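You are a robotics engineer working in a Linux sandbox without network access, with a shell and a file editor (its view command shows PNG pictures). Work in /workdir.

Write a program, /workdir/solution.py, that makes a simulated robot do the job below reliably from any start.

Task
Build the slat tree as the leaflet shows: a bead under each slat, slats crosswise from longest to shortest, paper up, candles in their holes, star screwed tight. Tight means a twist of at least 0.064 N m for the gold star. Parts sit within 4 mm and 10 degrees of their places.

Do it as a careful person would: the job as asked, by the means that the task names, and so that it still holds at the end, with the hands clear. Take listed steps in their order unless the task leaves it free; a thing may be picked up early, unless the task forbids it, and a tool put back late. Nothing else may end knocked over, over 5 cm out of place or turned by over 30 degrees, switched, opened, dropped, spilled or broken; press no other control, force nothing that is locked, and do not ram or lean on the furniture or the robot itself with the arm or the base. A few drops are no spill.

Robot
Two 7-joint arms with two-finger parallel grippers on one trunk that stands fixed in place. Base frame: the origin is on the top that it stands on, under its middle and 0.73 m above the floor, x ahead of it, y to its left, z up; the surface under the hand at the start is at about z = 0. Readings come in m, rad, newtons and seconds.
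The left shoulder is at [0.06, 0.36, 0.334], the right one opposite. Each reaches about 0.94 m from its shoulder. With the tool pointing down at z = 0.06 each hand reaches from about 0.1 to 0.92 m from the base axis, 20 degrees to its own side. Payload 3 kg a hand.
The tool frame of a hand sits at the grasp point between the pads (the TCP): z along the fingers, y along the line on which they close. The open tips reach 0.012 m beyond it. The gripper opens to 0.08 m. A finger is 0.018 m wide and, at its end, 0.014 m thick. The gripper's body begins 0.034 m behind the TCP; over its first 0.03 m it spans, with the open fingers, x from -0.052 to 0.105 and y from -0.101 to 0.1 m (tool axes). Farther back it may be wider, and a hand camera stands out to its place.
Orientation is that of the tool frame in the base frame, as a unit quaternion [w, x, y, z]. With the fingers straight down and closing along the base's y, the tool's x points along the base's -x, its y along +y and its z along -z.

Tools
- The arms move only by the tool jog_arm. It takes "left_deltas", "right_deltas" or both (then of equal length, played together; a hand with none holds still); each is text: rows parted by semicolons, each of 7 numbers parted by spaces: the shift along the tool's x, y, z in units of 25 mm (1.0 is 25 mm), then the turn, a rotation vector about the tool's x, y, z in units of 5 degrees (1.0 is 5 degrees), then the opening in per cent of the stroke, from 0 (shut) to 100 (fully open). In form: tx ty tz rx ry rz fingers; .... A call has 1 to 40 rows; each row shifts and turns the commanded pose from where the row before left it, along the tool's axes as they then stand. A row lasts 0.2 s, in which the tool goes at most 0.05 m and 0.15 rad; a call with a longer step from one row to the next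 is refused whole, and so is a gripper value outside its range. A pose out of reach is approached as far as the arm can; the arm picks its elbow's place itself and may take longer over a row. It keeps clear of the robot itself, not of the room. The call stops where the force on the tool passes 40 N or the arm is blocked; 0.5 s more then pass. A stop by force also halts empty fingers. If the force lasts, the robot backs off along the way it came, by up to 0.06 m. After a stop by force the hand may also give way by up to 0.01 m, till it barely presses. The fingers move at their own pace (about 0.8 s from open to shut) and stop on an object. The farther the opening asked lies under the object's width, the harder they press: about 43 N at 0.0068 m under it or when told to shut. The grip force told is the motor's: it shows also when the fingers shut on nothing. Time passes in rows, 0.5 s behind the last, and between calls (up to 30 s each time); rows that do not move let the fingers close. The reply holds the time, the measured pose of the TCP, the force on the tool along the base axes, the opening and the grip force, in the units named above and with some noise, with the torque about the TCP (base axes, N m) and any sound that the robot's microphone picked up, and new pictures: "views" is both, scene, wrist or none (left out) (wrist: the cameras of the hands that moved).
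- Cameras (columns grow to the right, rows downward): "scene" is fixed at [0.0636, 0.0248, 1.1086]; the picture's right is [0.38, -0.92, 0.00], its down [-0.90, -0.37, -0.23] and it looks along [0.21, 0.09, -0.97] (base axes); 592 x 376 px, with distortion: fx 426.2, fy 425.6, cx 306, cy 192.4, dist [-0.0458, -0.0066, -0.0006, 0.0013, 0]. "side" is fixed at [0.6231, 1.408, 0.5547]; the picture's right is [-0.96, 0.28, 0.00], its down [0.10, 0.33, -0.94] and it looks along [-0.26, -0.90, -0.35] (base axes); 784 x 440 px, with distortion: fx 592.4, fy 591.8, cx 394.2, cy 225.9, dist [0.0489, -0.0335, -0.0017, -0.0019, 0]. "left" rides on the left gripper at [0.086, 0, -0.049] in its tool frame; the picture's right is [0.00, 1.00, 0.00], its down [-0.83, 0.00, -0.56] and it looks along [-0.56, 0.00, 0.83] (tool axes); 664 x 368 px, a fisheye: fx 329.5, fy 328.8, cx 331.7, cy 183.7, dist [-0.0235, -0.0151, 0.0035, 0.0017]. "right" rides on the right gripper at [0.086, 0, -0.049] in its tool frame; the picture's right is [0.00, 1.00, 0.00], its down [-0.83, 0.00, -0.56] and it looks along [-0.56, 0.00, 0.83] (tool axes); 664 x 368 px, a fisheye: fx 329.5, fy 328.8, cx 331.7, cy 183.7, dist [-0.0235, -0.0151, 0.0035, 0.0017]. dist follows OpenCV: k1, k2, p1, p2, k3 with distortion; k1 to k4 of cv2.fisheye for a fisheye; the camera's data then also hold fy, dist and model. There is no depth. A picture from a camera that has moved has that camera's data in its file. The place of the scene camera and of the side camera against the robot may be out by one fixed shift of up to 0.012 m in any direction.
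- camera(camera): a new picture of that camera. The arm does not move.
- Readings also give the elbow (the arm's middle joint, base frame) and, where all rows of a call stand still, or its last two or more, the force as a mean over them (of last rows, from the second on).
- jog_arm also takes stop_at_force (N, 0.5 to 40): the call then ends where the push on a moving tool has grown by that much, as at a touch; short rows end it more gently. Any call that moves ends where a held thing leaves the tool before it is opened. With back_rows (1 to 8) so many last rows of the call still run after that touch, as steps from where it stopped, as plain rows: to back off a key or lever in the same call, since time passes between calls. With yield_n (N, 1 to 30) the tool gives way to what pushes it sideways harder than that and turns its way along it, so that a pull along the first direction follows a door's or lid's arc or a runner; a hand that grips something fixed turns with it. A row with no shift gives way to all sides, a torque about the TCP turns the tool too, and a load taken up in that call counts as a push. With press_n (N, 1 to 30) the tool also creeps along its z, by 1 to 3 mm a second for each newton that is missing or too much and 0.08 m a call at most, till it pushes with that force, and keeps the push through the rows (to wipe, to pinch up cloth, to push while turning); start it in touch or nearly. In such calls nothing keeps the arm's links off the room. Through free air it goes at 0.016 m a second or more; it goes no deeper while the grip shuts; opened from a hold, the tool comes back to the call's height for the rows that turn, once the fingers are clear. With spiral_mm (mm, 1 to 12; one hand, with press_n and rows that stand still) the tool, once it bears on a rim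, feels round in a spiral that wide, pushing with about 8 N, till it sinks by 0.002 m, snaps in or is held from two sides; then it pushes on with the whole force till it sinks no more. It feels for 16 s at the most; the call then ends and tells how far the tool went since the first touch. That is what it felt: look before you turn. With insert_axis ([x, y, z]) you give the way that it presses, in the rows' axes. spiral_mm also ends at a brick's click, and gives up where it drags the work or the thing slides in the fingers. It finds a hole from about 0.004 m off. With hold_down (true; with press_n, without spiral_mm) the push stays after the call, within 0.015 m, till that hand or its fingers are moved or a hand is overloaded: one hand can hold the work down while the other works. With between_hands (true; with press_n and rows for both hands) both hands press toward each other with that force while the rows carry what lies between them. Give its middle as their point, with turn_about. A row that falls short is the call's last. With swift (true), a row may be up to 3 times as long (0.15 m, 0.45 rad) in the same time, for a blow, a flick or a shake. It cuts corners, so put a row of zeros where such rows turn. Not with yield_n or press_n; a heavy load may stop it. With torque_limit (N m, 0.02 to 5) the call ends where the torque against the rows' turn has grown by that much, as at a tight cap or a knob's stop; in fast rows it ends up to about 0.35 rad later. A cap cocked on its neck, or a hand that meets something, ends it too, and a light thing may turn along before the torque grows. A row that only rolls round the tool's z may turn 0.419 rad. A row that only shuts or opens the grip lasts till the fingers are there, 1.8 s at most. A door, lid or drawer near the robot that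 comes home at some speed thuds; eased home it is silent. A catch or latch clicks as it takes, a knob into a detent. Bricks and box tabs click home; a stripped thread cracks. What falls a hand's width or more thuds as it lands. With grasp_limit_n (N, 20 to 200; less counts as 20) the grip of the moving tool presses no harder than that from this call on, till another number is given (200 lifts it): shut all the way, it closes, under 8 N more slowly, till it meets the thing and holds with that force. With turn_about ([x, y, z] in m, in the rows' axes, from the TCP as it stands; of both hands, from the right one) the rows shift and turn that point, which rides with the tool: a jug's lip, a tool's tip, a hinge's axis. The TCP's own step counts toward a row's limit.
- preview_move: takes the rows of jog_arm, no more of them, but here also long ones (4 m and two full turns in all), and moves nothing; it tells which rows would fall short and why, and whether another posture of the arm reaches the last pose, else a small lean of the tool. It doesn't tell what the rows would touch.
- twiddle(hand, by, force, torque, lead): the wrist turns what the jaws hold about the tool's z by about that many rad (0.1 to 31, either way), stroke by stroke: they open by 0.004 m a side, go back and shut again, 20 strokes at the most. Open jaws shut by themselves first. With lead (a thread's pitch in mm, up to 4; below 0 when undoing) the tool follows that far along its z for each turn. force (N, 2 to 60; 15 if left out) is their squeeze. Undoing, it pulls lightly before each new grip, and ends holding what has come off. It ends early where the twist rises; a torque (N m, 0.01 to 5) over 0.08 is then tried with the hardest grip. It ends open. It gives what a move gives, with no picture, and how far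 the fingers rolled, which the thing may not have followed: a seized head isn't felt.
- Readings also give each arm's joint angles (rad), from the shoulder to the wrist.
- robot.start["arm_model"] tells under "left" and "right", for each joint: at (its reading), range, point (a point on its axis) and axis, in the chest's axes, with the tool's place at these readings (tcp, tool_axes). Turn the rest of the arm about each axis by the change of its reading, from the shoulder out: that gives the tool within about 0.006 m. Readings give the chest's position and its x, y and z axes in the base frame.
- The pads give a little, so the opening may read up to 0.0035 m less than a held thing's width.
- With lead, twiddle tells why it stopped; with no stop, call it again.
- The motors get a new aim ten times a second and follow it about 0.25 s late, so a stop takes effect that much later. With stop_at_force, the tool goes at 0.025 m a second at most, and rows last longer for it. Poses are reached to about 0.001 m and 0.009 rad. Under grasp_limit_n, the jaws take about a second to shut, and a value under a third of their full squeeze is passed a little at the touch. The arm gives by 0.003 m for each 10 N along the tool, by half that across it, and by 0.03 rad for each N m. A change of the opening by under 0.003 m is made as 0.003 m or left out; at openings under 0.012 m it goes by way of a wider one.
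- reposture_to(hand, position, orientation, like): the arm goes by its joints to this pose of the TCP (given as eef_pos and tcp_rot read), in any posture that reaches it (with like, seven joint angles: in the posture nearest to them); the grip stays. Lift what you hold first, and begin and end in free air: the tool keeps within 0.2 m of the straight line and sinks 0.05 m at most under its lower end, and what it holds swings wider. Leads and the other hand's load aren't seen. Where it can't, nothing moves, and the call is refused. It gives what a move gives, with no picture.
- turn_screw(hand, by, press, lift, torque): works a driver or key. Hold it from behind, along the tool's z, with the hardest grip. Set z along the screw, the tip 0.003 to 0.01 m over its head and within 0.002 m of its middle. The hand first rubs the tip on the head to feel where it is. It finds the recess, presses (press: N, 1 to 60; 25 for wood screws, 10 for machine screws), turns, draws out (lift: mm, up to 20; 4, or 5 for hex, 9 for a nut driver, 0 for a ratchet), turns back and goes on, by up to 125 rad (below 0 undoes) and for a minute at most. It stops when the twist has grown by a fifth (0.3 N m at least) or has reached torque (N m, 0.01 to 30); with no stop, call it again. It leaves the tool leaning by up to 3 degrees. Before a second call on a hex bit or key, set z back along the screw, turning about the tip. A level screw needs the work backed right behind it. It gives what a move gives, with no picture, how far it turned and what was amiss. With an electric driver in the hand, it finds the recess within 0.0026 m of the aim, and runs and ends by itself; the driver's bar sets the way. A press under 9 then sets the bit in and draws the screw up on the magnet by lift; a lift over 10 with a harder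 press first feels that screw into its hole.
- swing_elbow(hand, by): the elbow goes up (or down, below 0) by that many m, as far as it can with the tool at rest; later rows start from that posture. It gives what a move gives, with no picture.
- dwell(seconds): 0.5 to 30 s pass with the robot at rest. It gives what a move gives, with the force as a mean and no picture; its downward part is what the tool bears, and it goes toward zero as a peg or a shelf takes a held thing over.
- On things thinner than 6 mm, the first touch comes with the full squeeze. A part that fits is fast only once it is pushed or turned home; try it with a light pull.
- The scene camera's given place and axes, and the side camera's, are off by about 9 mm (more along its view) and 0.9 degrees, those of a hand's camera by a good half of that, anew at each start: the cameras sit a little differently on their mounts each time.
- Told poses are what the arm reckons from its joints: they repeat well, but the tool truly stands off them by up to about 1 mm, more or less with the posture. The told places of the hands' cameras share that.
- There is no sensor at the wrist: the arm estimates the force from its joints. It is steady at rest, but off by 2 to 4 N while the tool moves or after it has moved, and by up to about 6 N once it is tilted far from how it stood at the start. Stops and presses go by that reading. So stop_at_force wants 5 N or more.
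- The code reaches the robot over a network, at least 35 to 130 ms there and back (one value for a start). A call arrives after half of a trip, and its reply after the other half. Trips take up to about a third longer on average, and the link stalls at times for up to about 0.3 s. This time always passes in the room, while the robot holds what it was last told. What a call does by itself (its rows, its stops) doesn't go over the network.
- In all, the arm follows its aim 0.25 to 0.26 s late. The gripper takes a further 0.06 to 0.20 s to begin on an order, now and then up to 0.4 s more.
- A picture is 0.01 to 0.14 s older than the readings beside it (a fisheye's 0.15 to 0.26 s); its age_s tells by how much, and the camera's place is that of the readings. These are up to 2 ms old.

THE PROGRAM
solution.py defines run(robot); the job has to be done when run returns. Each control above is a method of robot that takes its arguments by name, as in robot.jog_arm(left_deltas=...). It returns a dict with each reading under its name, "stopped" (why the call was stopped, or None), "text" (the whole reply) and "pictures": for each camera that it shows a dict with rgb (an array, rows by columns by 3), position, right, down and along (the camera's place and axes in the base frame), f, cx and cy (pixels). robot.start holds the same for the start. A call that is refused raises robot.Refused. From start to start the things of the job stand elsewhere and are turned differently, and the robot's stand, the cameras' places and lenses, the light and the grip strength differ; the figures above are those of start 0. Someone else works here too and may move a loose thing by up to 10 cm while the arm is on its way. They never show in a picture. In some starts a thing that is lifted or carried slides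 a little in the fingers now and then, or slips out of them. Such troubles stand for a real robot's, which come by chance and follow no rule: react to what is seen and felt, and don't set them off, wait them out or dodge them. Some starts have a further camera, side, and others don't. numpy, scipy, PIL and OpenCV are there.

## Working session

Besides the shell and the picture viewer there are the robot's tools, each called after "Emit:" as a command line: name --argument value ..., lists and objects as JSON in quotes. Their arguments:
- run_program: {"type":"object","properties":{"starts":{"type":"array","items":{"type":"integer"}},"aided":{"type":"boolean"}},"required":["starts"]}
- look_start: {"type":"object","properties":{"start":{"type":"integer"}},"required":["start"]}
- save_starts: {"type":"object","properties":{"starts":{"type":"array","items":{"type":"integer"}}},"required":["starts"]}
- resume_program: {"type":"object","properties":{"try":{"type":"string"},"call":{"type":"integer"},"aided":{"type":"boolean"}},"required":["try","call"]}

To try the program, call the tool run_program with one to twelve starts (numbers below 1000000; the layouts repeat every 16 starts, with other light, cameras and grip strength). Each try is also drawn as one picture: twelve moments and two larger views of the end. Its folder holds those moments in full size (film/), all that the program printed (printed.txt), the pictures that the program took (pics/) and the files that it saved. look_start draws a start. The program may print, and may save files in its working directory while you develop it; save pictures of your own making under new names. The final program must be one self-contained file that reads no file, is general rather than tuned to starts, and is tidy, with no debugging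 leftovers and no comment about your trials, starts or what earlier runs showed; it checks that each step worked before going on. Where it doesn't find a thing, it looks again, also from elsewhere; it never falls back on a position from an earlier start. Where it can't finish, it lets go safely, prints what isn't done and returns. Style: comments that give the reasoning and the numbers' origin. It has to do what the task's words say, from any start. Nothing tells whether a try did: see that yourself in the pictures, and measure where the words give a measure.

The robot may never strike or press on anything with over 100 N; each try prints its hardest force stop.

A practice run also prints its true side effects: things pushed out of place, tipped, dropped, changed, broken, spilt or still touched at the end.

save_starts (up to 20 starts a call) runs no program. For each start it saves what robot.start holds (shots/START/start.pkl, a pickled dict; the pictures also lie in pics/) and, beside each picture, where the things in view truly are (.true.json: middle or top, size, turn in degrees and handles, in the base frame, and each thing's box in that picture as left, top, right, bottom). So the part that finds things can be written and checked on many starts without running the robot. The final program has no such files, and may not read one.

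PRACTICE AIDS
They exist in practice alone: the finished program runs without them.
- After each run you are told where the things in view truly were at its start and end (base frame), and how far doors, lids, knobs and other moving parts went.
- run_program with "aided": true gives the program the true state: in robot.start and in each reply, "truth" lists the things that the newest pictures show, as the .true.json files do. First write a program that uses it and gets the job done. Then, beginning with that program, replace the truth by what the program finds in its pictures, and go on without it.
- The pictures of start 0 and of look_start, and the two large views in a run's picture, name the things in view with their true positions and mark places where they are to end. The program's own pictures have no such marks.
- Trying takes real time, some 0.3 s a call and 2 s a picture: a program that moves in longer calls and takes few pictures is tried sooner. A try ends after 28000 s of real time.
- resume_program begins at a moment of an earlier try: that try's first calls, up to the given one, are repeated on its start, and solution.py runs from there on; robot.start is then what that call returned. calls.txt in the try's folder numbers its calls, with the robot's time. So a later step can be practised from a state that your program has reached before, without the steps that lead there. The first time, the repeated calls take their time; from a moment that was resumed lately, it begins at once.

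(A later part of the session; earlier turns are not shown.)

View /workdir/tmp/m0.png

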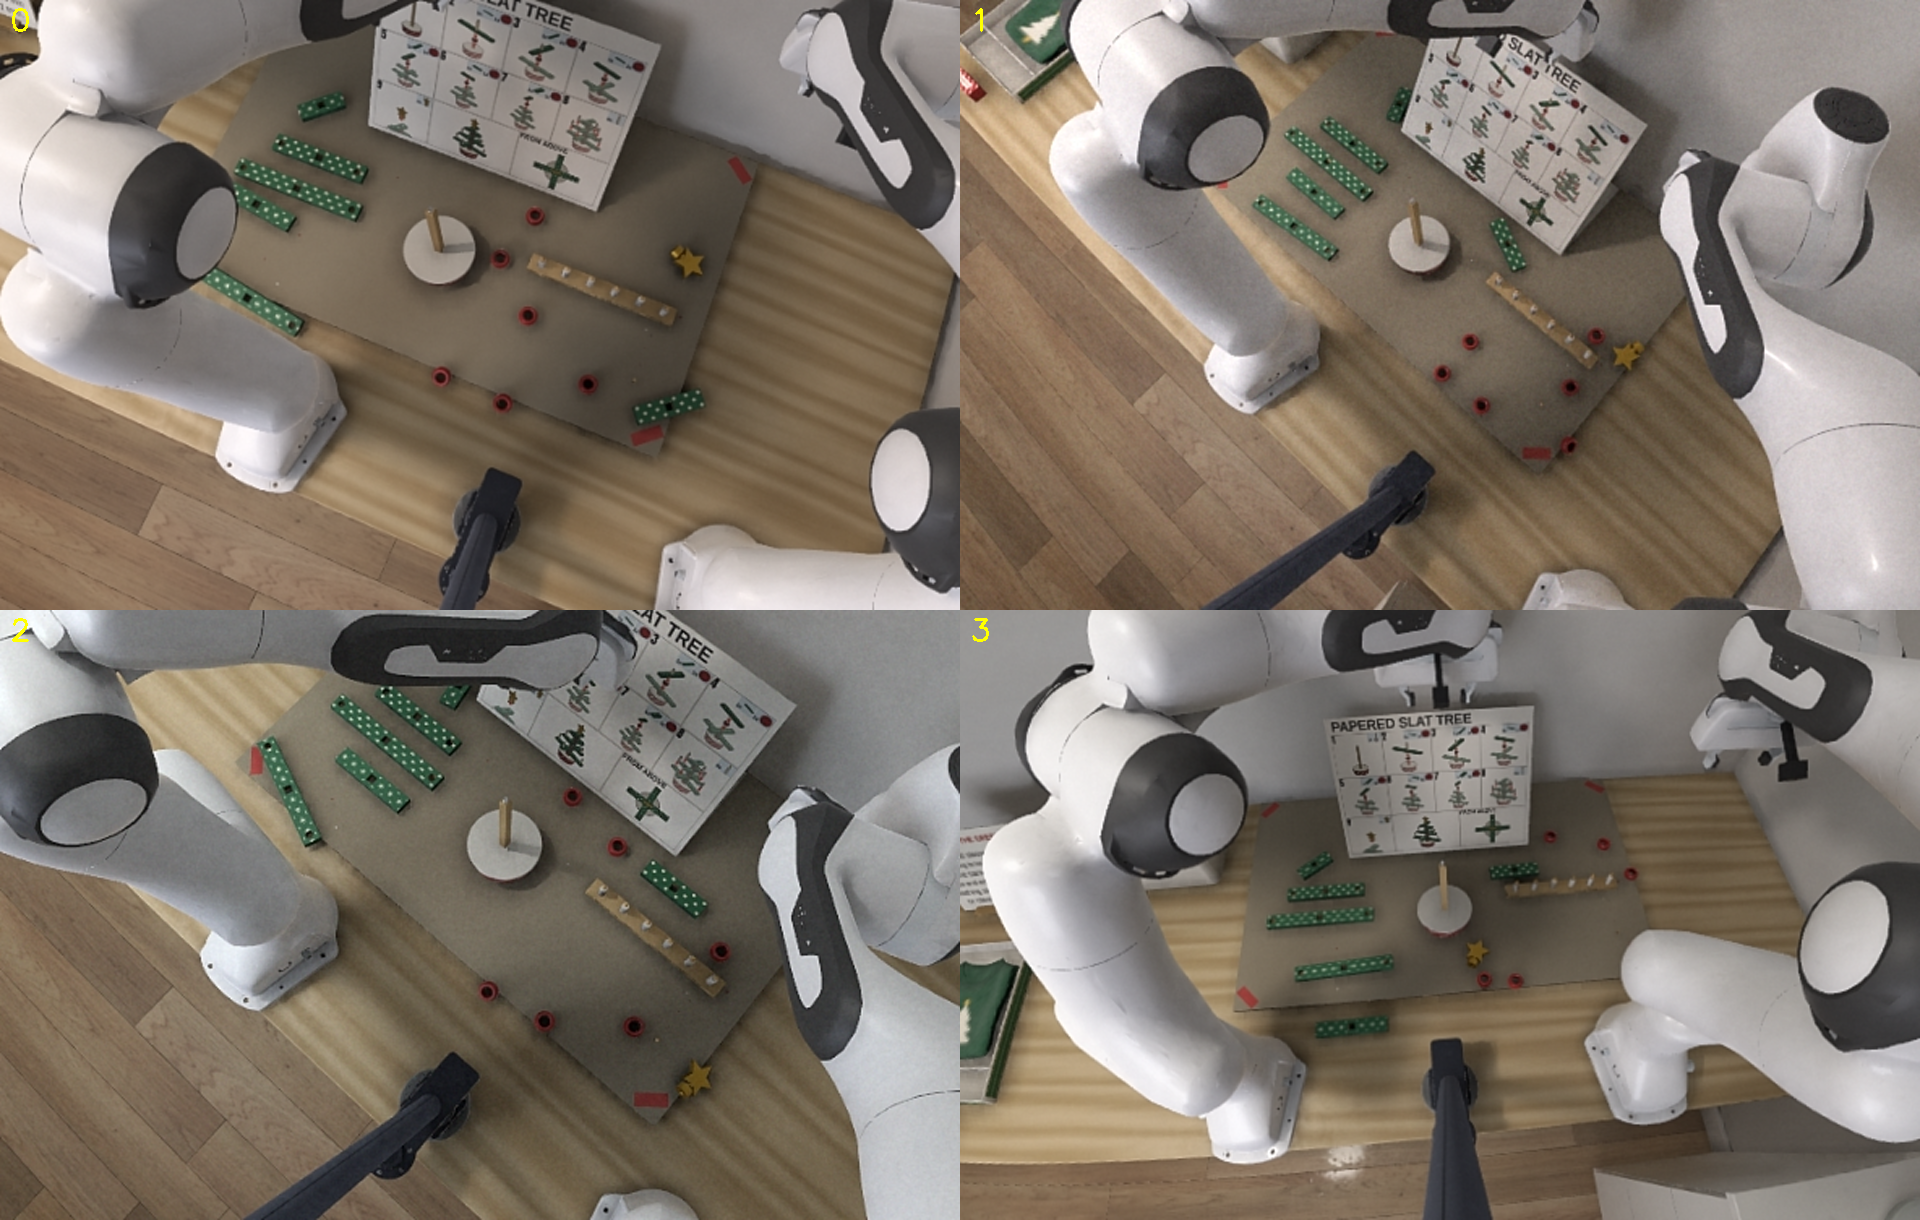

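View /workdir/tmp/m1.png

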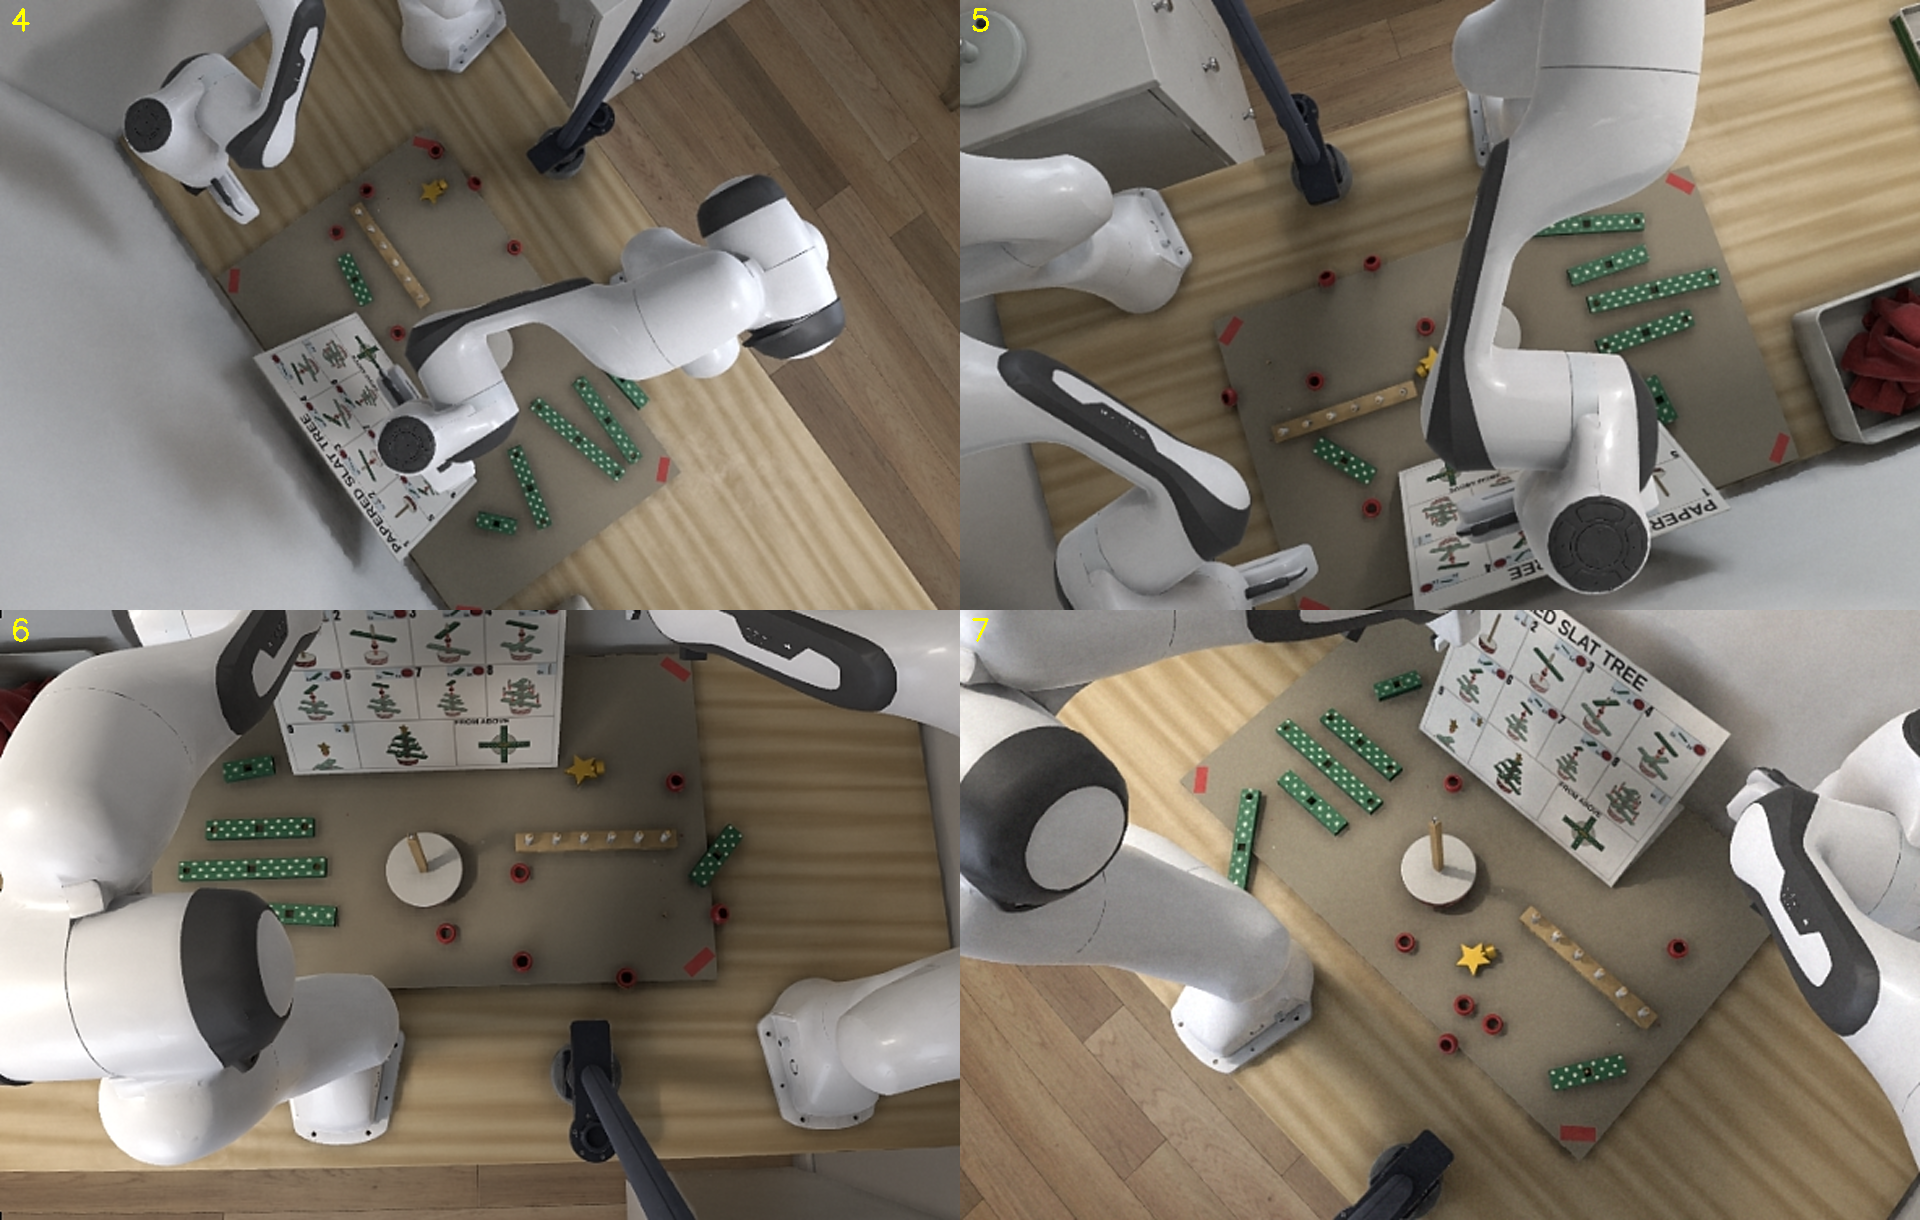

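View /workdir/tmp/m2.png

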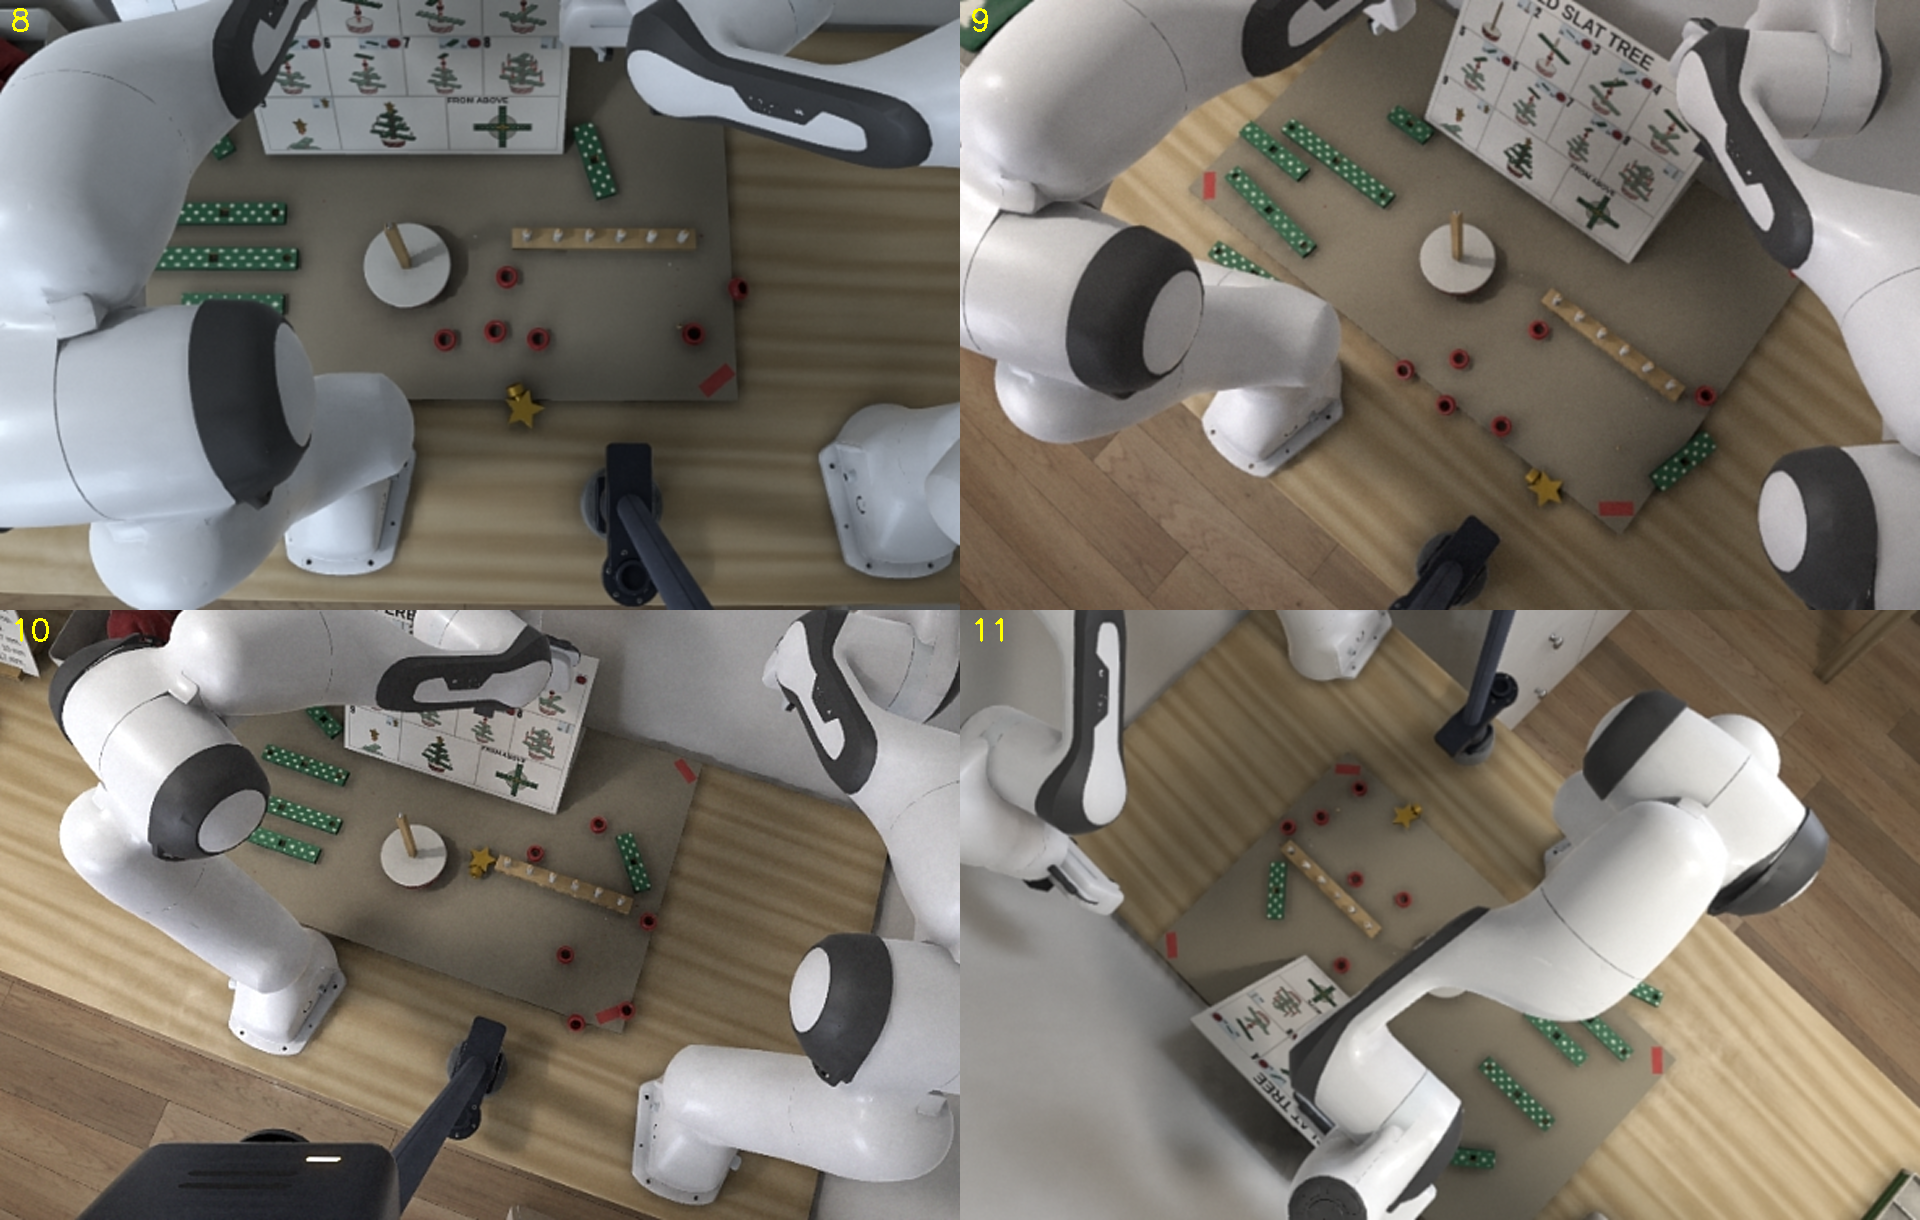

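View /workdir/tmp/m3.png

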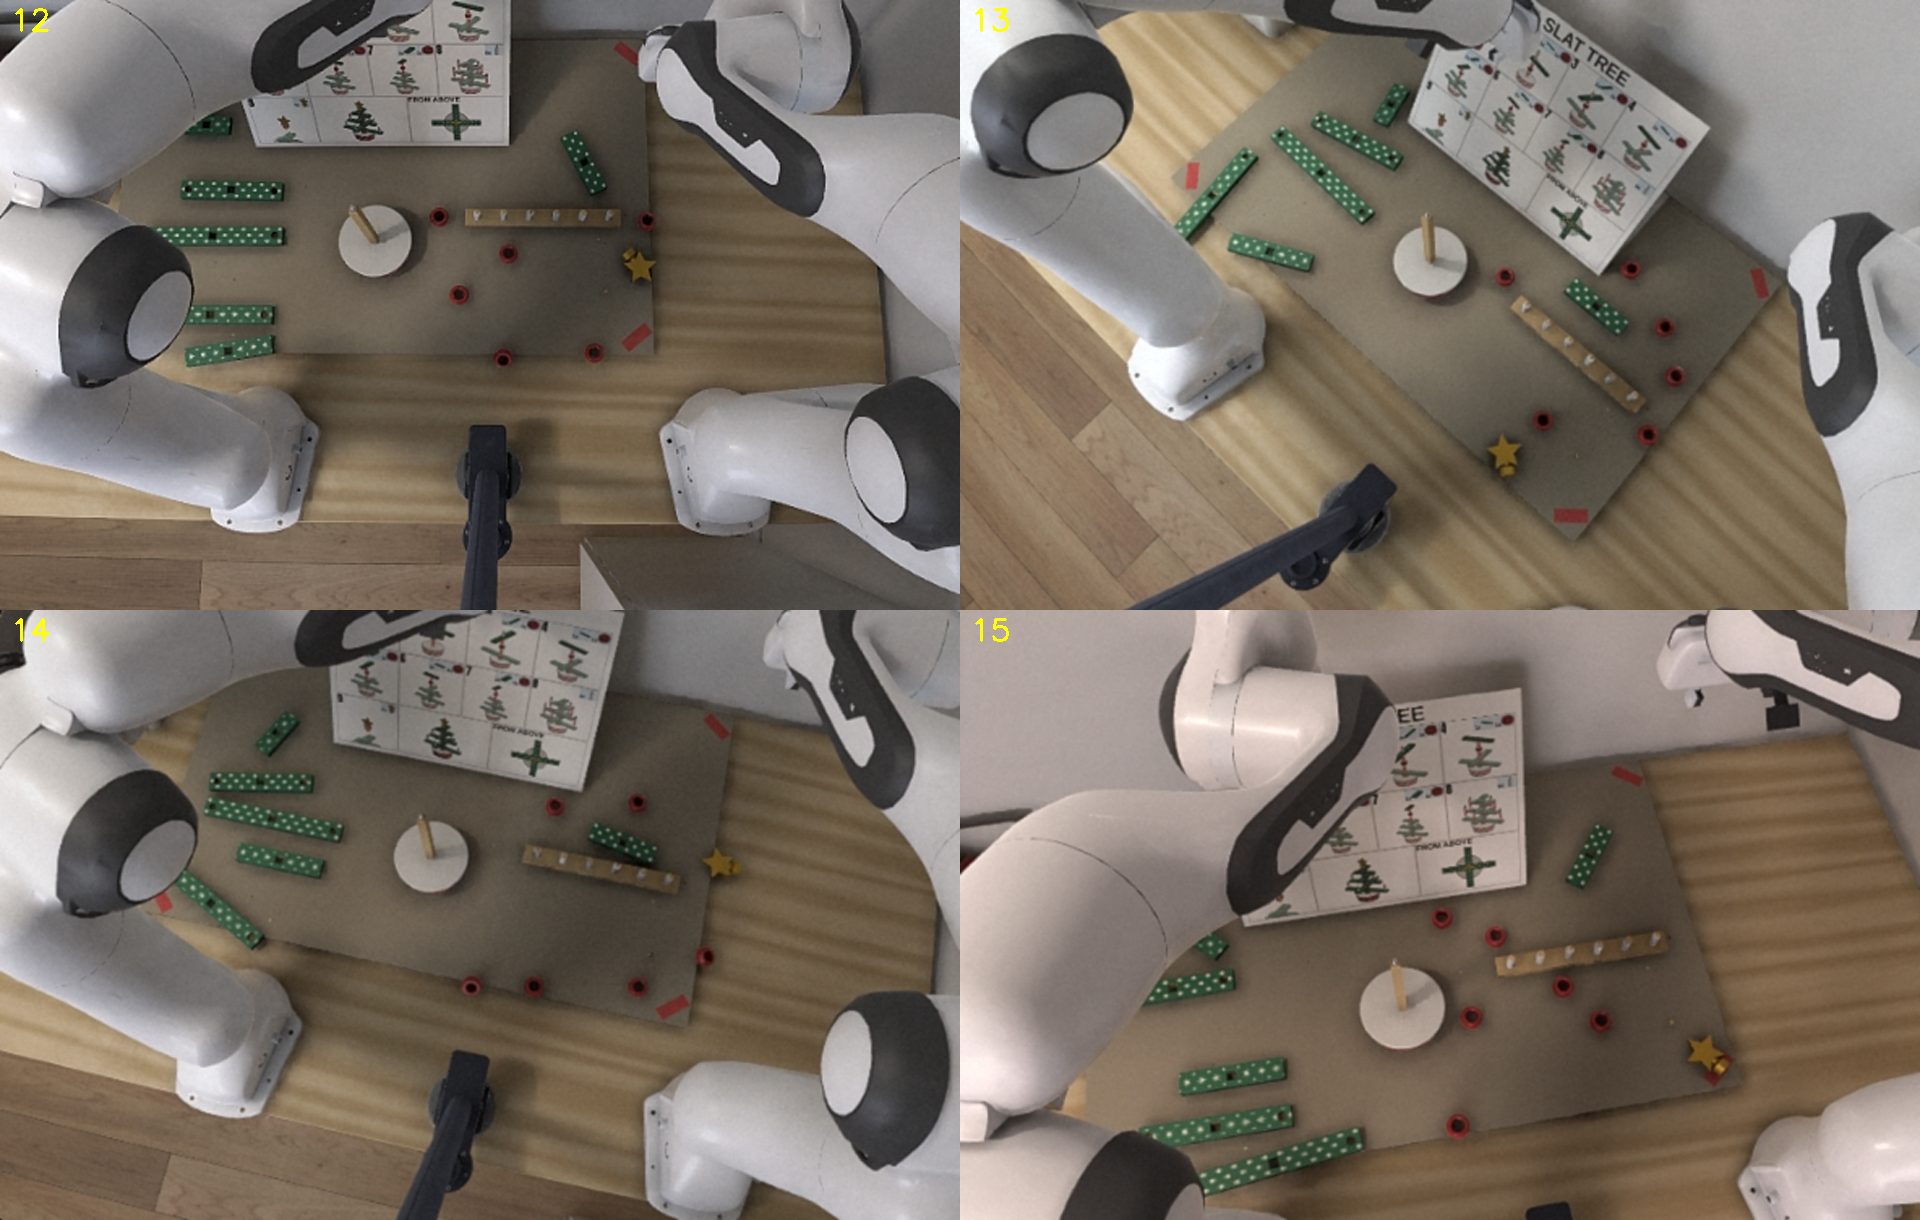

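```bash
cd /workdir; cat > tmp/tr.py <<'E'
import json,glob
for s in range(16):
    seen={}
    for f in glob.glob(f'shots/{s}/pics/*.true.json'):
        for t in json.load(open(f))['things']:
            seen[(t['name'],tuple(t.get('centre',t.get('top',[]))))]=t
    print('== ',s)
    out=[]
    for k in sorted(seen):
        t=seen[k]
        nm=t['name'].replace(' tree slat','').replace('red spacer ','').replace('wooden peg ','')
        if nm in('bead','candle','longest','extra long','long','medium','short','shortest'):
            c=t['centre']
            out.append(f"{nm}({c[0]},{c[1]},{c[2]}"+(f" y{t['yaw']:.0f}" if nm not in('bead','candle') else '')+(f" T{t['tilt']}" if t['tilt'] else '')+")")
        else: out.append('\n   '+str({a:b for a,b in t.items() if a!='box'}))
    print(' '.join(out))
E
python3 tmp/tr.py
```

```text
==  0
extra long(0.173,0.491,0.013 y82 T13) long(0.439,0.49,0.015 y-90) longest(0.374,0.5,0.015 y-90) medium(0.322,0.551,0.015 y-97) bead(0.173,0.044,0.012 T25) bead(0.175,0.149,0.013 T29) bead(0.25,-0.069,0.017) bead(0.317,0.059,0.017) bead(0.389,0.136,0.017) bead(0.48,0.111,0.017) short(0.265,-0.199,0.015 y127) shortest(0.53,0.531,0.015 y132) candle(0.404,-0.056,0.034) candle(0.404,-0.014,0.034) candle(0.404,0.028,0.034) candle(0.404,0.07,0.034)
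==  1
extra long(0.23,0.497,0.015 y-85) long(0.439,0.54,0.015 y-90) longest(0.374,0.55,0.015 y-90) medium(0.309,0.52,0.015 y-90) bead(0.206,0.085,0.017) bead(0.209,-0.006,0.017) bead(0.258,-0.166,0.014 T42) bead(0.284,0.086,0.017) bead(0.339,-0.104,0.017) bead(0.446,-0.081,0.017) short(0.478,0.159,0.015 y64) shortest(0.572,0.535,0.015 y-158) candle(0.404,-0.006,0.034) candle(0.404,0.036,0.034) candle(0.404,0.078,0.034) candle(0.404,0.12,0.034)
==  2
extra long(0.207,0.51,0.015 y68) long(0.439,0.44,0.015 y-90) longest(0.374,0.45,0.015 y-90) medium(0.309,0.42,0.015 y-90) bead(0.175,0.052,0.013 T29) bead(0.195,-0.041,0.017) bead(0.276,-0.146,0.017) bead(0.451,-0.175,0.017) bead(0.479,0.049,0.017) bead(0.498,0.156,0.017) short(0.484,-0.06,0.015 y-90) shortest(0.528,0.427,0.015 y-169) candle(0.404,-0.106,0.034) candle(0.404,-0.064,0.034) candle(0.404,-0.022,0.034) candle(0.404,0.02,0.034)
==  3
extra long(0.254,0.196,0.015 y93) long(0.439,0.24,0.015 y-90) longest(0.374,0.25,0.015 y-90) medium(0.133,0.181,0.006 y91) bead(0.194,-0.149,0.017) bead(0.203,-0.087,0.017) bead(0.245,-0.414,0.017) bead(0.424,-0.452,0.017) bead(0.511,-0.409,0.017) bead(0.543,-0.287,0.017) short(0.456,-0.186,0.015 y-88) shortest(0.513,0.268,0.015 y126) candle(0.404,-0.306,0.034) candle(0.404,-0.264,0.034) candle(0.404,-0.222,0.034) candle(0.404,-0.18,0.034)
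==  4
extra long(0.244,0.495,0.015 y-90) long(0.45,0.512,0.015 y-104) longest(0.315,0.491,0.015 y-76) medium(0.172,0.445,0.012 y96 T16) bead(0.178,-0.054,0.014 T41) bead(0.19,0.102,0.017) bead(0.204,-0.154,0.017) bead(0.366,-0.171,0.017) bead(0.466,-0.137,0.017) bead(0.484,0.104,0.017) short(0.491,-0.036,0.015 y81) shortest(0.546,0.531,0.015 y-48) candle(0.404,-0.056,0.034) candle(0.404,-0.014,0.034) candle(0.404,0.028,0.034) candle(0.404,0.07,0.034)
==  5
extra long(0.23,0.408,0.015 y-105) long(0.439,0.44,0.015 y-90) longest(0.375,0.479,0.015 y-96) medium(0.309,0.42,0.015 y-90) bead(0.177,0.035,0.013 T34) bead(0.178,-0.047,0.014 T37) bead(0.311,0.089,0.017) bead(0.32,-0.267,0.013 T36) bead(0.34,-0.118,0.017) bead(0.57,-0.09,0.017) short(0.482,-0.11,0.015 y-138) shortest(0.553,0.423,0.015 y-173) candle(0.404,-0.106,0.034) candle(0.404,-0.064,0.034) candle(0.404,-0.022,0.034) candle(0.404,0.02,0.034)
==  6
extra long(0.104,0.481,0.013 y-12 T4) long(0.389,0.49,0.015 y-90) longest(0.324,0.5,0.015 y-90) medium(0.251,0.439,0.015 y85) bead(0.139,-0.069,0.017) bead(0.168,0.086,0.017) bead(0.214,0.2,0.017) bead(0.234,-0.219,0.012 T28) bead(0.305,0.085,0.017) bead(0.447,-0.166,0.017) short(0.326,-0.221,0.013 y139 T9) shortest(0.49,0.512,0.015 y-82) candle(0.354,-0.056,0.034) candle(0.354,-0.014,0.034) candle(0.354,0.028,0.034) candle(0.354,0.07,0.034)
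==  7
extra long(0.176,0.543,0.014 y39 T5) long(0.439,0.54,0.015 y-90) longest(0.374,0.55,0.015 y-90) medium(0.309,0.52,0.015 y-90) bead(0.177,0.089,0.013 T34) bead(0.234,0.11,0.017) bead(0.242,0.06,0.017) bead(0.243,0.241,0.017) bead(0.491,0.374,0.017) bead(0.52,-0.068,0.017) short(0.285,-0.087,0.015 y145) shortest(0.564,0.576,0.015 y-25) candle(0.404,-0.006,0.034) candle(0.404,0.036,0.034) candle(0.404,0.078,0.034) candle(0.404,0.12,0.034)
==  8
extra long(0.137,0.578,0.015 y76) long(0.389,0.54,0.015 y-90) longest(0.324,0.55,0.015 y-90) medium(0.259,0.52,0.015 y-90) bead(0.212,0.229,0.017) bead(0.214,0.105,0.017) bead(0.222,-0.102,0.017) bead(0.224,0.162,0.017) bead(0.285,-0.167,0.013 T36) bead(0.299,0.147,0.017) short(0.468,0.026,0.015 y17) shortest(0.511,0.568,0.015 y33) candle(0.354,-0.006,0.034) candle(0.354,0.036,0.034) candle(0.354,0.078,0.034) candle(0.354,0.12,0.034)
==  9
extra long(0.239,0.577,0.015 y84) long(0.143,0.524,0.006 y-84) longest(0.374,0.55,0.015 y-90) medium(0.324,0.648,0.015 y-92) bead(0.174,0.153,0.012 T27) bead(0.176,0.236,0.013 T32) bead(0.2,0.069,0.017) bead(0.24,0.181,0.017) bead(0.352,0.115,0.017) bead(0.426,-0.141,0.017) short(0.327,-0.17,0.013 y-15 T14) shortest(0.504,0.5,0.015 y-90) candle(0.404,-0.006,0.034) candle(0.404,0.036,0.034) candle(0.404,0.078,0.034) candle(0.404,0.12,0.034)
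==  10
extra long(0.133,0.534,0.015 y-111 T10) long(0.419,0.496,0.015 y89) longest(0.324,0.5,0.015 y-90) medium(0.259,0.47,0.015 y-90) bead(0.127,-0.132,0.013 T35) bead(0.174,-0.205,0.017) bead(0.232,-0.078,0.017) bead(0.337,-0.197,0.017) bead(0.392,0.03,0.017) bead(0.483,-0.061,0.017) short(0.435,-0.141,0.015 y35) shortest(0.519,0.5,0.015 y-118) candle(0.354,-0.056,0.034) candle(0.354,-0.014,0.034) candle(0.354,0.028,0.034) candle(0.354,0.07,0.034)
==  11
extra long(0.244,0.545,0.015 y-90) long(0.439,0.54,0.015 y-90) longest(0.157,0.512,0.012 y-72 T7) medium(0.309,0.52,0.015 y-90) bead(0.223,-0.085,0.017) bead(0.317,-0.098,0.017) bead(0.322,0.132,0.017) bead(0.358,0.038,0.017) bead(0.376,-0.131,0.017) bead(0.494,0.135,0.017) short(0.479,-0.058,0.015 y42) shortest(0.58,0.561,0.015 y-52) candle(0.404,-0.006,0.034) candle(0.404,0.036,0.034) candle(0.404,0.078,0.034) candle(0.404,0.12,0.034)
==  12
extra long(0.244,0.445,0.015 y-90) long(0.451,0.425,0.015 y88) longest(0.374,0.45,0.015 y-90) medium(0.186,0.412,0.015 y-81) bead(0.177,-0.022,0.013 T36) bead(0.185,-0.164,0.017) bead(0.277,0.048,0.017) bead(0.344,-0.03,0.017) bead(0.399,-0.253,0.017) bead(0.405,0.082,0.017) short(0.498,-0.153,0.015 y26) shortest(0.566,0.476,0.015 y89) candle(0.404,-0.106,0.034) candle(0.404,-0.064,0.034) candle(0.404,-0.022,0.034) candle(0.404,0.02,0.034)
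==  13
extra long(0.208,0.534,0.015 y-173) long(0.443,0.429,0.015 y-79) longest(0.358,0.428,0.015 y87) medium(0.203,0.389,0.015 y-64) bead(0.289,-0.112,0.017) bead(0.378,-0.244,0.017) bead(0.425,0.079,0.017) bead(0.477,-0.221,0.017) bead(0.529,-0.162,0.017) bead(0.57,-0.063,0.017) short(0.484,-0.06,0.015 y-90) shortest(0.533,0.433,0.015 y-165) candle(0.404,-0.106,0.034) candle(0.404,-0.064,0.034) candle(0.404,-0.022,0.034) candle(0.404,0.02,0.034)
==  14
extra long(0.217,0.456,0.015 y-116) long(0.432,0.438,0.015 y101) longest(0.374,0.4,0.015 y-90) medium(0.309,0.37,0.015 y-90) bead(0.178,0.025,0.014 T39) bead(0.196,-0.068,0.017) bead(0.229,-0.224,0.017) bead(0.299,-0.32,0.012 T27) bead(0.492,-0.043,0.017) bead(0.527,-0.173,0.017) short(0.454,-0.161,0.015 y79) shortest(0.523,0.437,0.015 y-25) candle(0.404,-0.156,0.034) candle(0.404,-0.114,0.034) candle(0.404,-0.072,0.034) candle(0.404,-0.03,0.034)
==  15
extra long(0.244,0.395,0.015 y-90) long(0.447,0.445,0.015 y91) longest(0.186,0.323,0.015 y-83) medium(0.309,0.37,0.015 y-90) bead(0.194,0.082,0.017) bead(0.302,-0.137,0.017) bead(0.337,0.038,0.017) bead(0.36,-0.097,0.017) bead(0.451,-0.018,0.017) bead(0.493,0.054,0.017) short(0.56,-0.185,0.015 y-38) shortest(0.52,0.404,0.015 y-134) candle(0.404,-0.156,0.034) candle(0.404,-0.114,0.034) candle(0.404,-0.072,0.034) candle(0.404,-0.03,0.034)
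```

```bash
cd /workdir; cat > tmp/lib0.py <<'E'
import numpy as np, json, pickle, time
from scipy.spatial.transform import Rotation as Rot
import cv2
def q2R(q): return Rot.from_quat([q[1],q[2],q[3],q[0]]).as_matrix()
def R2q(R):
    x,y,z,w=Rot.from_matrix(R).as_quat(); return [w,x,y,z]
DOWN=np.diag([-1.,1,-1])
def Rz(a): return Rot.from_euler('z',a,degrees=True).as_matrix()
def Ry(a): return Rot.from_euler('y',a,degrees=True).as_matrix()
def Rx(a): return Rot.from_euler('x',a,degrees=True).as_matrix()
class A:
    def __init__(s,robot):
        s.r=robot; s.last=robot.start; s.open={'left':100,'right':100}; s.n=0
    def pose(s,h): return np.array(s.last[h+'_eef_pos']),q2R(s.last[h+'_tcp_rot'])
    def rows(s,h,p,R,op,step=0.04,n=None):
        p0,R0=s.pose(h); p=np.array(p,float)
        rv=Rot.from_matrix(R0.T@R).as_rotvec()
        n=n or int(max(1,np.ceil(np.linalg.norm(p-p0)/step),np.ceil(np.linalg.norm(rv)/0.14)))
        out=[];Rc=R0
        for i in range(n):
            d=Rc.T@(p-p0)/n
            out.append(list(d/0.025)+list(np.degrees(rv/n)/5)+[op])
            Rc=Rc@Rot.from_rotvec(rv/n).as_matrix()
        return out
    def jog(s,h,rows,**k):
        t='; '.join(' '.join('%.5f'%v for v in r) for r in rows)
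        k.setdefault('views','none')
        s.last=s.r.jog_arm(**{h+'_deltas':t},**k)
        if s.last['stopped']: print('STOPPED',s.last['stopped'])
        return s.last
    def move(s,h,p,R=None,op=None,step=0.04,n=None,**k):
        if R is None: R=s.pose(h)[1]
        if op is not None: s.open[h]=op
        r=s.jog(h,s.rows(h,p,R,s.open[h],step,n),**k)
        pp,RR=s.pose(h)
        print(h,'t=%.1f'%r['clock'],'to',np.round(p,4),'err mm',np.round((pp-p)*1000,1),'deg',np.round(np.degrees(Rot.from_matrix(RR@R.T).as_rotvec()),2),'F',r[h+'_force'],'gap',r[h+'_finger_gap'],'q',r[h+'_joint angles'])
        return r
    def snap(s,cam,name):
        r=s.r.camera(camera=cam)
        pickle.dump(r,open(name+'.pkl','wb'))
        cv2.imwrite(name+'.png',r['pictures'][cam]['rgb'][:,:,::-1])
        return r
    def look(s,h,target,dist,R,name):
        along=R@np.array([-0.5625,0,0.8268])
        cam=np.array(target)-along*dist
        p=cam-R@np.array([0.086,0,-0.049])
        s.move(h,p,R)
        return s.snap(h,name)
E
cat tmp/lib0.py > solution.py; cat >> solution.py <<'E'
def run(robot):
    a=A(robot)
    print([m for m in dir(robot) if not m.startswith('_')])
    r=a.move('left',[0.45,0.36,0.36],DOWN); print(r['text']); print(r.keys())
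    a.move('left',[0.45,0.3,0.30],DOWN@Ry(-15)); a.snap('left','leaf0')
    a.move('left',[0.47,0.22,0.24],DOWN@Ry(-15)); a.snap('left','leaf1')
    a.move('left',[0.47,0.36,0.24],DOWN@Ry(-15)); a.snap('left','leaf2')
    a.move('left',[0.50,0.2,0.17],DOWN); a.snap('left','leaf3')
    a.move('left',[0.50,0.35,0.17],DOWN); a.snap('left','leaf4')
    a.move('left',[0.40,0.3,0.3],DOWN)
    a.move('left',[0.375,0.24,0.23],DOWN); a.snap('left','rod0')
    a.move('left',[0.33,0.24,0.23],DOWN); a.snap('left','rod1')
    a.move('left',[0.375,0.5,0.23],DOWN)
    a.move('left',[0.375,0.5,0.08],DOWN); a.snap('left','slat0')
    a.move('left',[0.375,0.5,0.3],DOWN)
    a.move('right',[0.5,-0.13,0.3],DOWN); a.snap('right','r0')
    a.move('right',[0.48,-0.13,0.08],DOWN); a.snap('right','star0')
    a.move('right',[0.404,-0.1,0.1],DOWN); a.snap('right','candle0')
    a.move('right',[0.317,0.059,0.12],DOWN)
    a.move('right',[0.317,0.059,0.05],DOWN); a.snap('right','bead0')
    a.move('right',[0.317,0.059,0.2],DOWN)
    a.snap('scene','scene'); a.snap('side','side')
E
```

```text
(no output)
```

Emit:
run_program --starts '[0]' --aided true

```text
start 0: the program ran to its end; ended at 29 s after 32 calls; force stops 0; side effects: none; picture: runs/002_start0/film.png
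truly, at the start (base frame, m): red spacer bead middle [0.317, 0.059, 0.017], turned -56.0 degrees; longest tree slat middle [0.374, 0.5, 0.015], turned -90.0 degrees; red spacer bead middle [0.173, 0.044, 0.012], turned 54.0 degrees; extra long tree slat middle [0.173, 0.491, 0.013], turned 82.0 degrees; red spacer bead middle [0.389, 0.136, 0.017], turned 84.0 degrees; long tree slat middle [0.439, 0.49, 0.015], turned -90.0 degrees; red spacer bead middle [0.175, 0.149, 0.013], turned -88.0 degrees; medium tree slat middle [0.322, 0.551, 0.015], turned -97.0 degrees; red spacer bead middle [0.25, -0.069, 0.017], turned -70.0 degrees; short tree slat middle [0.265, -0.199, 0.015], turned 127.0 degrees; red spacer bead middle [0.48, 0.111, 0.017], turned -25.0 degrees; shortest tree slat middle [0.53, 0.531, 0.015], turned 132.0 degrees; wooden peg candle middle [0.404, 0.07, 0.034], turned -90.0 degrees; wooden peg candle middle [0.404, 0.028, 0.034], turned -90.0 degrees; wooden peg candle middle [0.404, -0.014, 0.034], turned -90.0 degrees; wooden peg candle middle [0.404, -0.056, 0.034], turned -90.0 degrees
truly, at the end (base frame, m): red spacer bead middle [0.317, 0.059, 0.017], turned -56.0 degrees; longest tree slat middle [0.374, 0.5, 0.015], turned -90.0 degrees; red spacer bead middle [0.173, 0.044, 0.012], turned 54.0 degrees; extra long tree slat middle [0.173, 0.491, 0.013], turned 82.0 degrees; red spacer bead middle [0.389, 0.136, 0.017], turned 84.0 degrees; long tree slat middle [0.439, 0.49, 0.015], turned -90.0 degrees; red spacer bead middle [0.175, 0.149, 0.013], turned -88.0 degrees; medium tree slat middle [0.322, 0.551, 0.015], turned -97.0 degrees; red spacer bead middle [0.25, -0.069, 0.017], turned -70.0 degrees; short tree slat middle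 [0.265, -0.199, 0.015], turned 127.0 degrees; red spacer bead middle [0.48, 0.111, 0.017], turned -25.0 degrees; shortest tree slat middle [0.53, 0.531, 0.015], turned 132.0 degrees; wooden peg candle middle [0.404, 0.07, 0.034], turned -90.0 degrees; wooden peg candle middle [0.404, 0.028, 0.034], turned -90.0 degrees; wooden peg candle middle [0.404, -0.014, 0.034], turned -90.0 degrees; wooden peg candle middle [0.404, -0.056, 0.034], turned -90.0 degrees
2.738, -0.01, 0.45, 0.375]
left t=5.3 to [0.47 0.36 0.24] err mm [0.5 0.2 0.1] deg [-0.31  0.05 -0.27] F [0.4, -1.4, 0.0] gap 0.0801 q [-0.002, -0.372, 0.0, 2.815, 0.014, 0.438, -0.016]
left t=7.8 to [0.5  0.2  0.17] err mm [ 0.8  1.1 -0.6] deg [ 0.46 -0.23  0.  ] F [1.3, -0.7, 0.1] gap 0.0801 q [0.106, 0.042, 0.239, 2.501, -0.031, 0.599, 0.372]
left t=10.2 to [0.5  0.35 0.17] err mm [-0.2 -2.   0.2] deg [ 0.    0.11 -0.11] F [1.6, -0.5, -0.1] gap 0.0801 q [-0.051, -0.031, 0.077, 2.59, 0.005, 0.585, 0.021]
left t=11.9 to [0.4 0.3 0.3] err mm [ 0.4  0.3 -1. ] deg [ 0.   -0.11 -0.11] F [1.2, -0.6, -0.3] gap 0.0801 q [0.04, -0.609, 0.131, 2.737, 0.089, 1.011, 0.101]
left t=13.2 to [0.375 0.24  0.23 ] err mm [-0.2 -0.5  0.8] deg [ 0.    0.23 -0.11] F [0.7, -0.9, 0.0] gap 0.0801 q [0.136, -0.52, 0.255, 2.857, 0.176, 0.801, 0.234]
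left t=14.3 to [0.33 0.24 0.23] err mm [ 0.   0.4 -0.3] deg [ 0.   -0.23  0.46] F [1.8, -1.5, 1.3] gap 0.0801 q [0.197, -0.696, 0.264, 2.978, 0.223, 0.852, 0.262]
left t=16.4 to [0.375 0.5   0.23 ] err mm [ 0.5 -0.5  0. ] deg [-0.34  0.23  0.11] F [1.2, -0.6, 1.0] gap 0.0801 q [-0.243, -0.478, -0.192, 2.834, -0.119, 0.789, -0.328]
left t=17.8 to [0.375 0.5   0.08 ] err mm [ 0.1  1.1 -0.4] deg [ 0.34  0.23 -0.34] F [0.5, -1.0, 0.3] gap 0.0801 q [-0.18, 0.051, -0.23, 2.885, 0.021, 0.208, -0.435]
left t=19.6 to [0.375 0.5   0.3  ] err mm [-1.1 -0.3 -0.8] deg [ 0.23 -0.46  0.23] F [-0.1, -1.6, 0.6] gap 0.0801 q [-0.244, -0.625, -0.171, 2.745, -0.12, 1.007, -0.318]
right t=21.2 to [ 0.5  -0.13  0.3 ] err mm [-0.3 -0.2 -0.6] deg [-0.11 -0.11  0.  ] F [2.2, -1.1, 0.2] gap 0.0801 q [0.278, -0.119, 0.201, 2.293, 0.026, 0.963, 0.463]
right t=23.1 to [ 0.48 -0.13  0.08] err mm [0.2 0.7 0.2] deg [0.   0.11 0.  ] F [0.3, 1.2, 1.8] gap 0.0801 q [0.311, 0.302, 0.171, 2.459, -0.134, 0.389, 0.599]
right t=24.4 to [ 0.404 -0.1    0.1  ] err mm [-0.1 -0.3  0.1] deg [ 0.   -0.11  0.  ] F [-0.1, -0.1, -0.8] gap 0.0801 q [0.393, 0.147, 0.236, 2.627, -0.099, 0.372, 0.721]
right t=26.1 to [0.317 0.059 0.12 ] err mm [-0.1  1.   0.6] deg [-0.23  0.    0.  ] F [1.4, 0.3, 0.4] gap 0.0801 q [0.658, 0.23, 0.347, 2.423, -0.164, 0.511, 1.141]
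right t=27.0 to [0.317 0.059 0.05 ] err mm [-0.3 -0.1  0.1] deg [0.34 0.   0.  ] F [0.5, 0.7, 0.0] gap 0.0801 q [0.721, 0.417, 0.253, 2.402, -0.298, 0.342, 1.236]
right t=28.7 to [0.317 0.059 0.2  ] err mm [ 0.8 -0.6  0. ] deg [-0.11  0.    0.  ] F [1.5, -0.5, 0.0] gap 0.0801 q [0.616, 0.035, 0.401, 2.409, -0.023, 0.702, 1.035]
```

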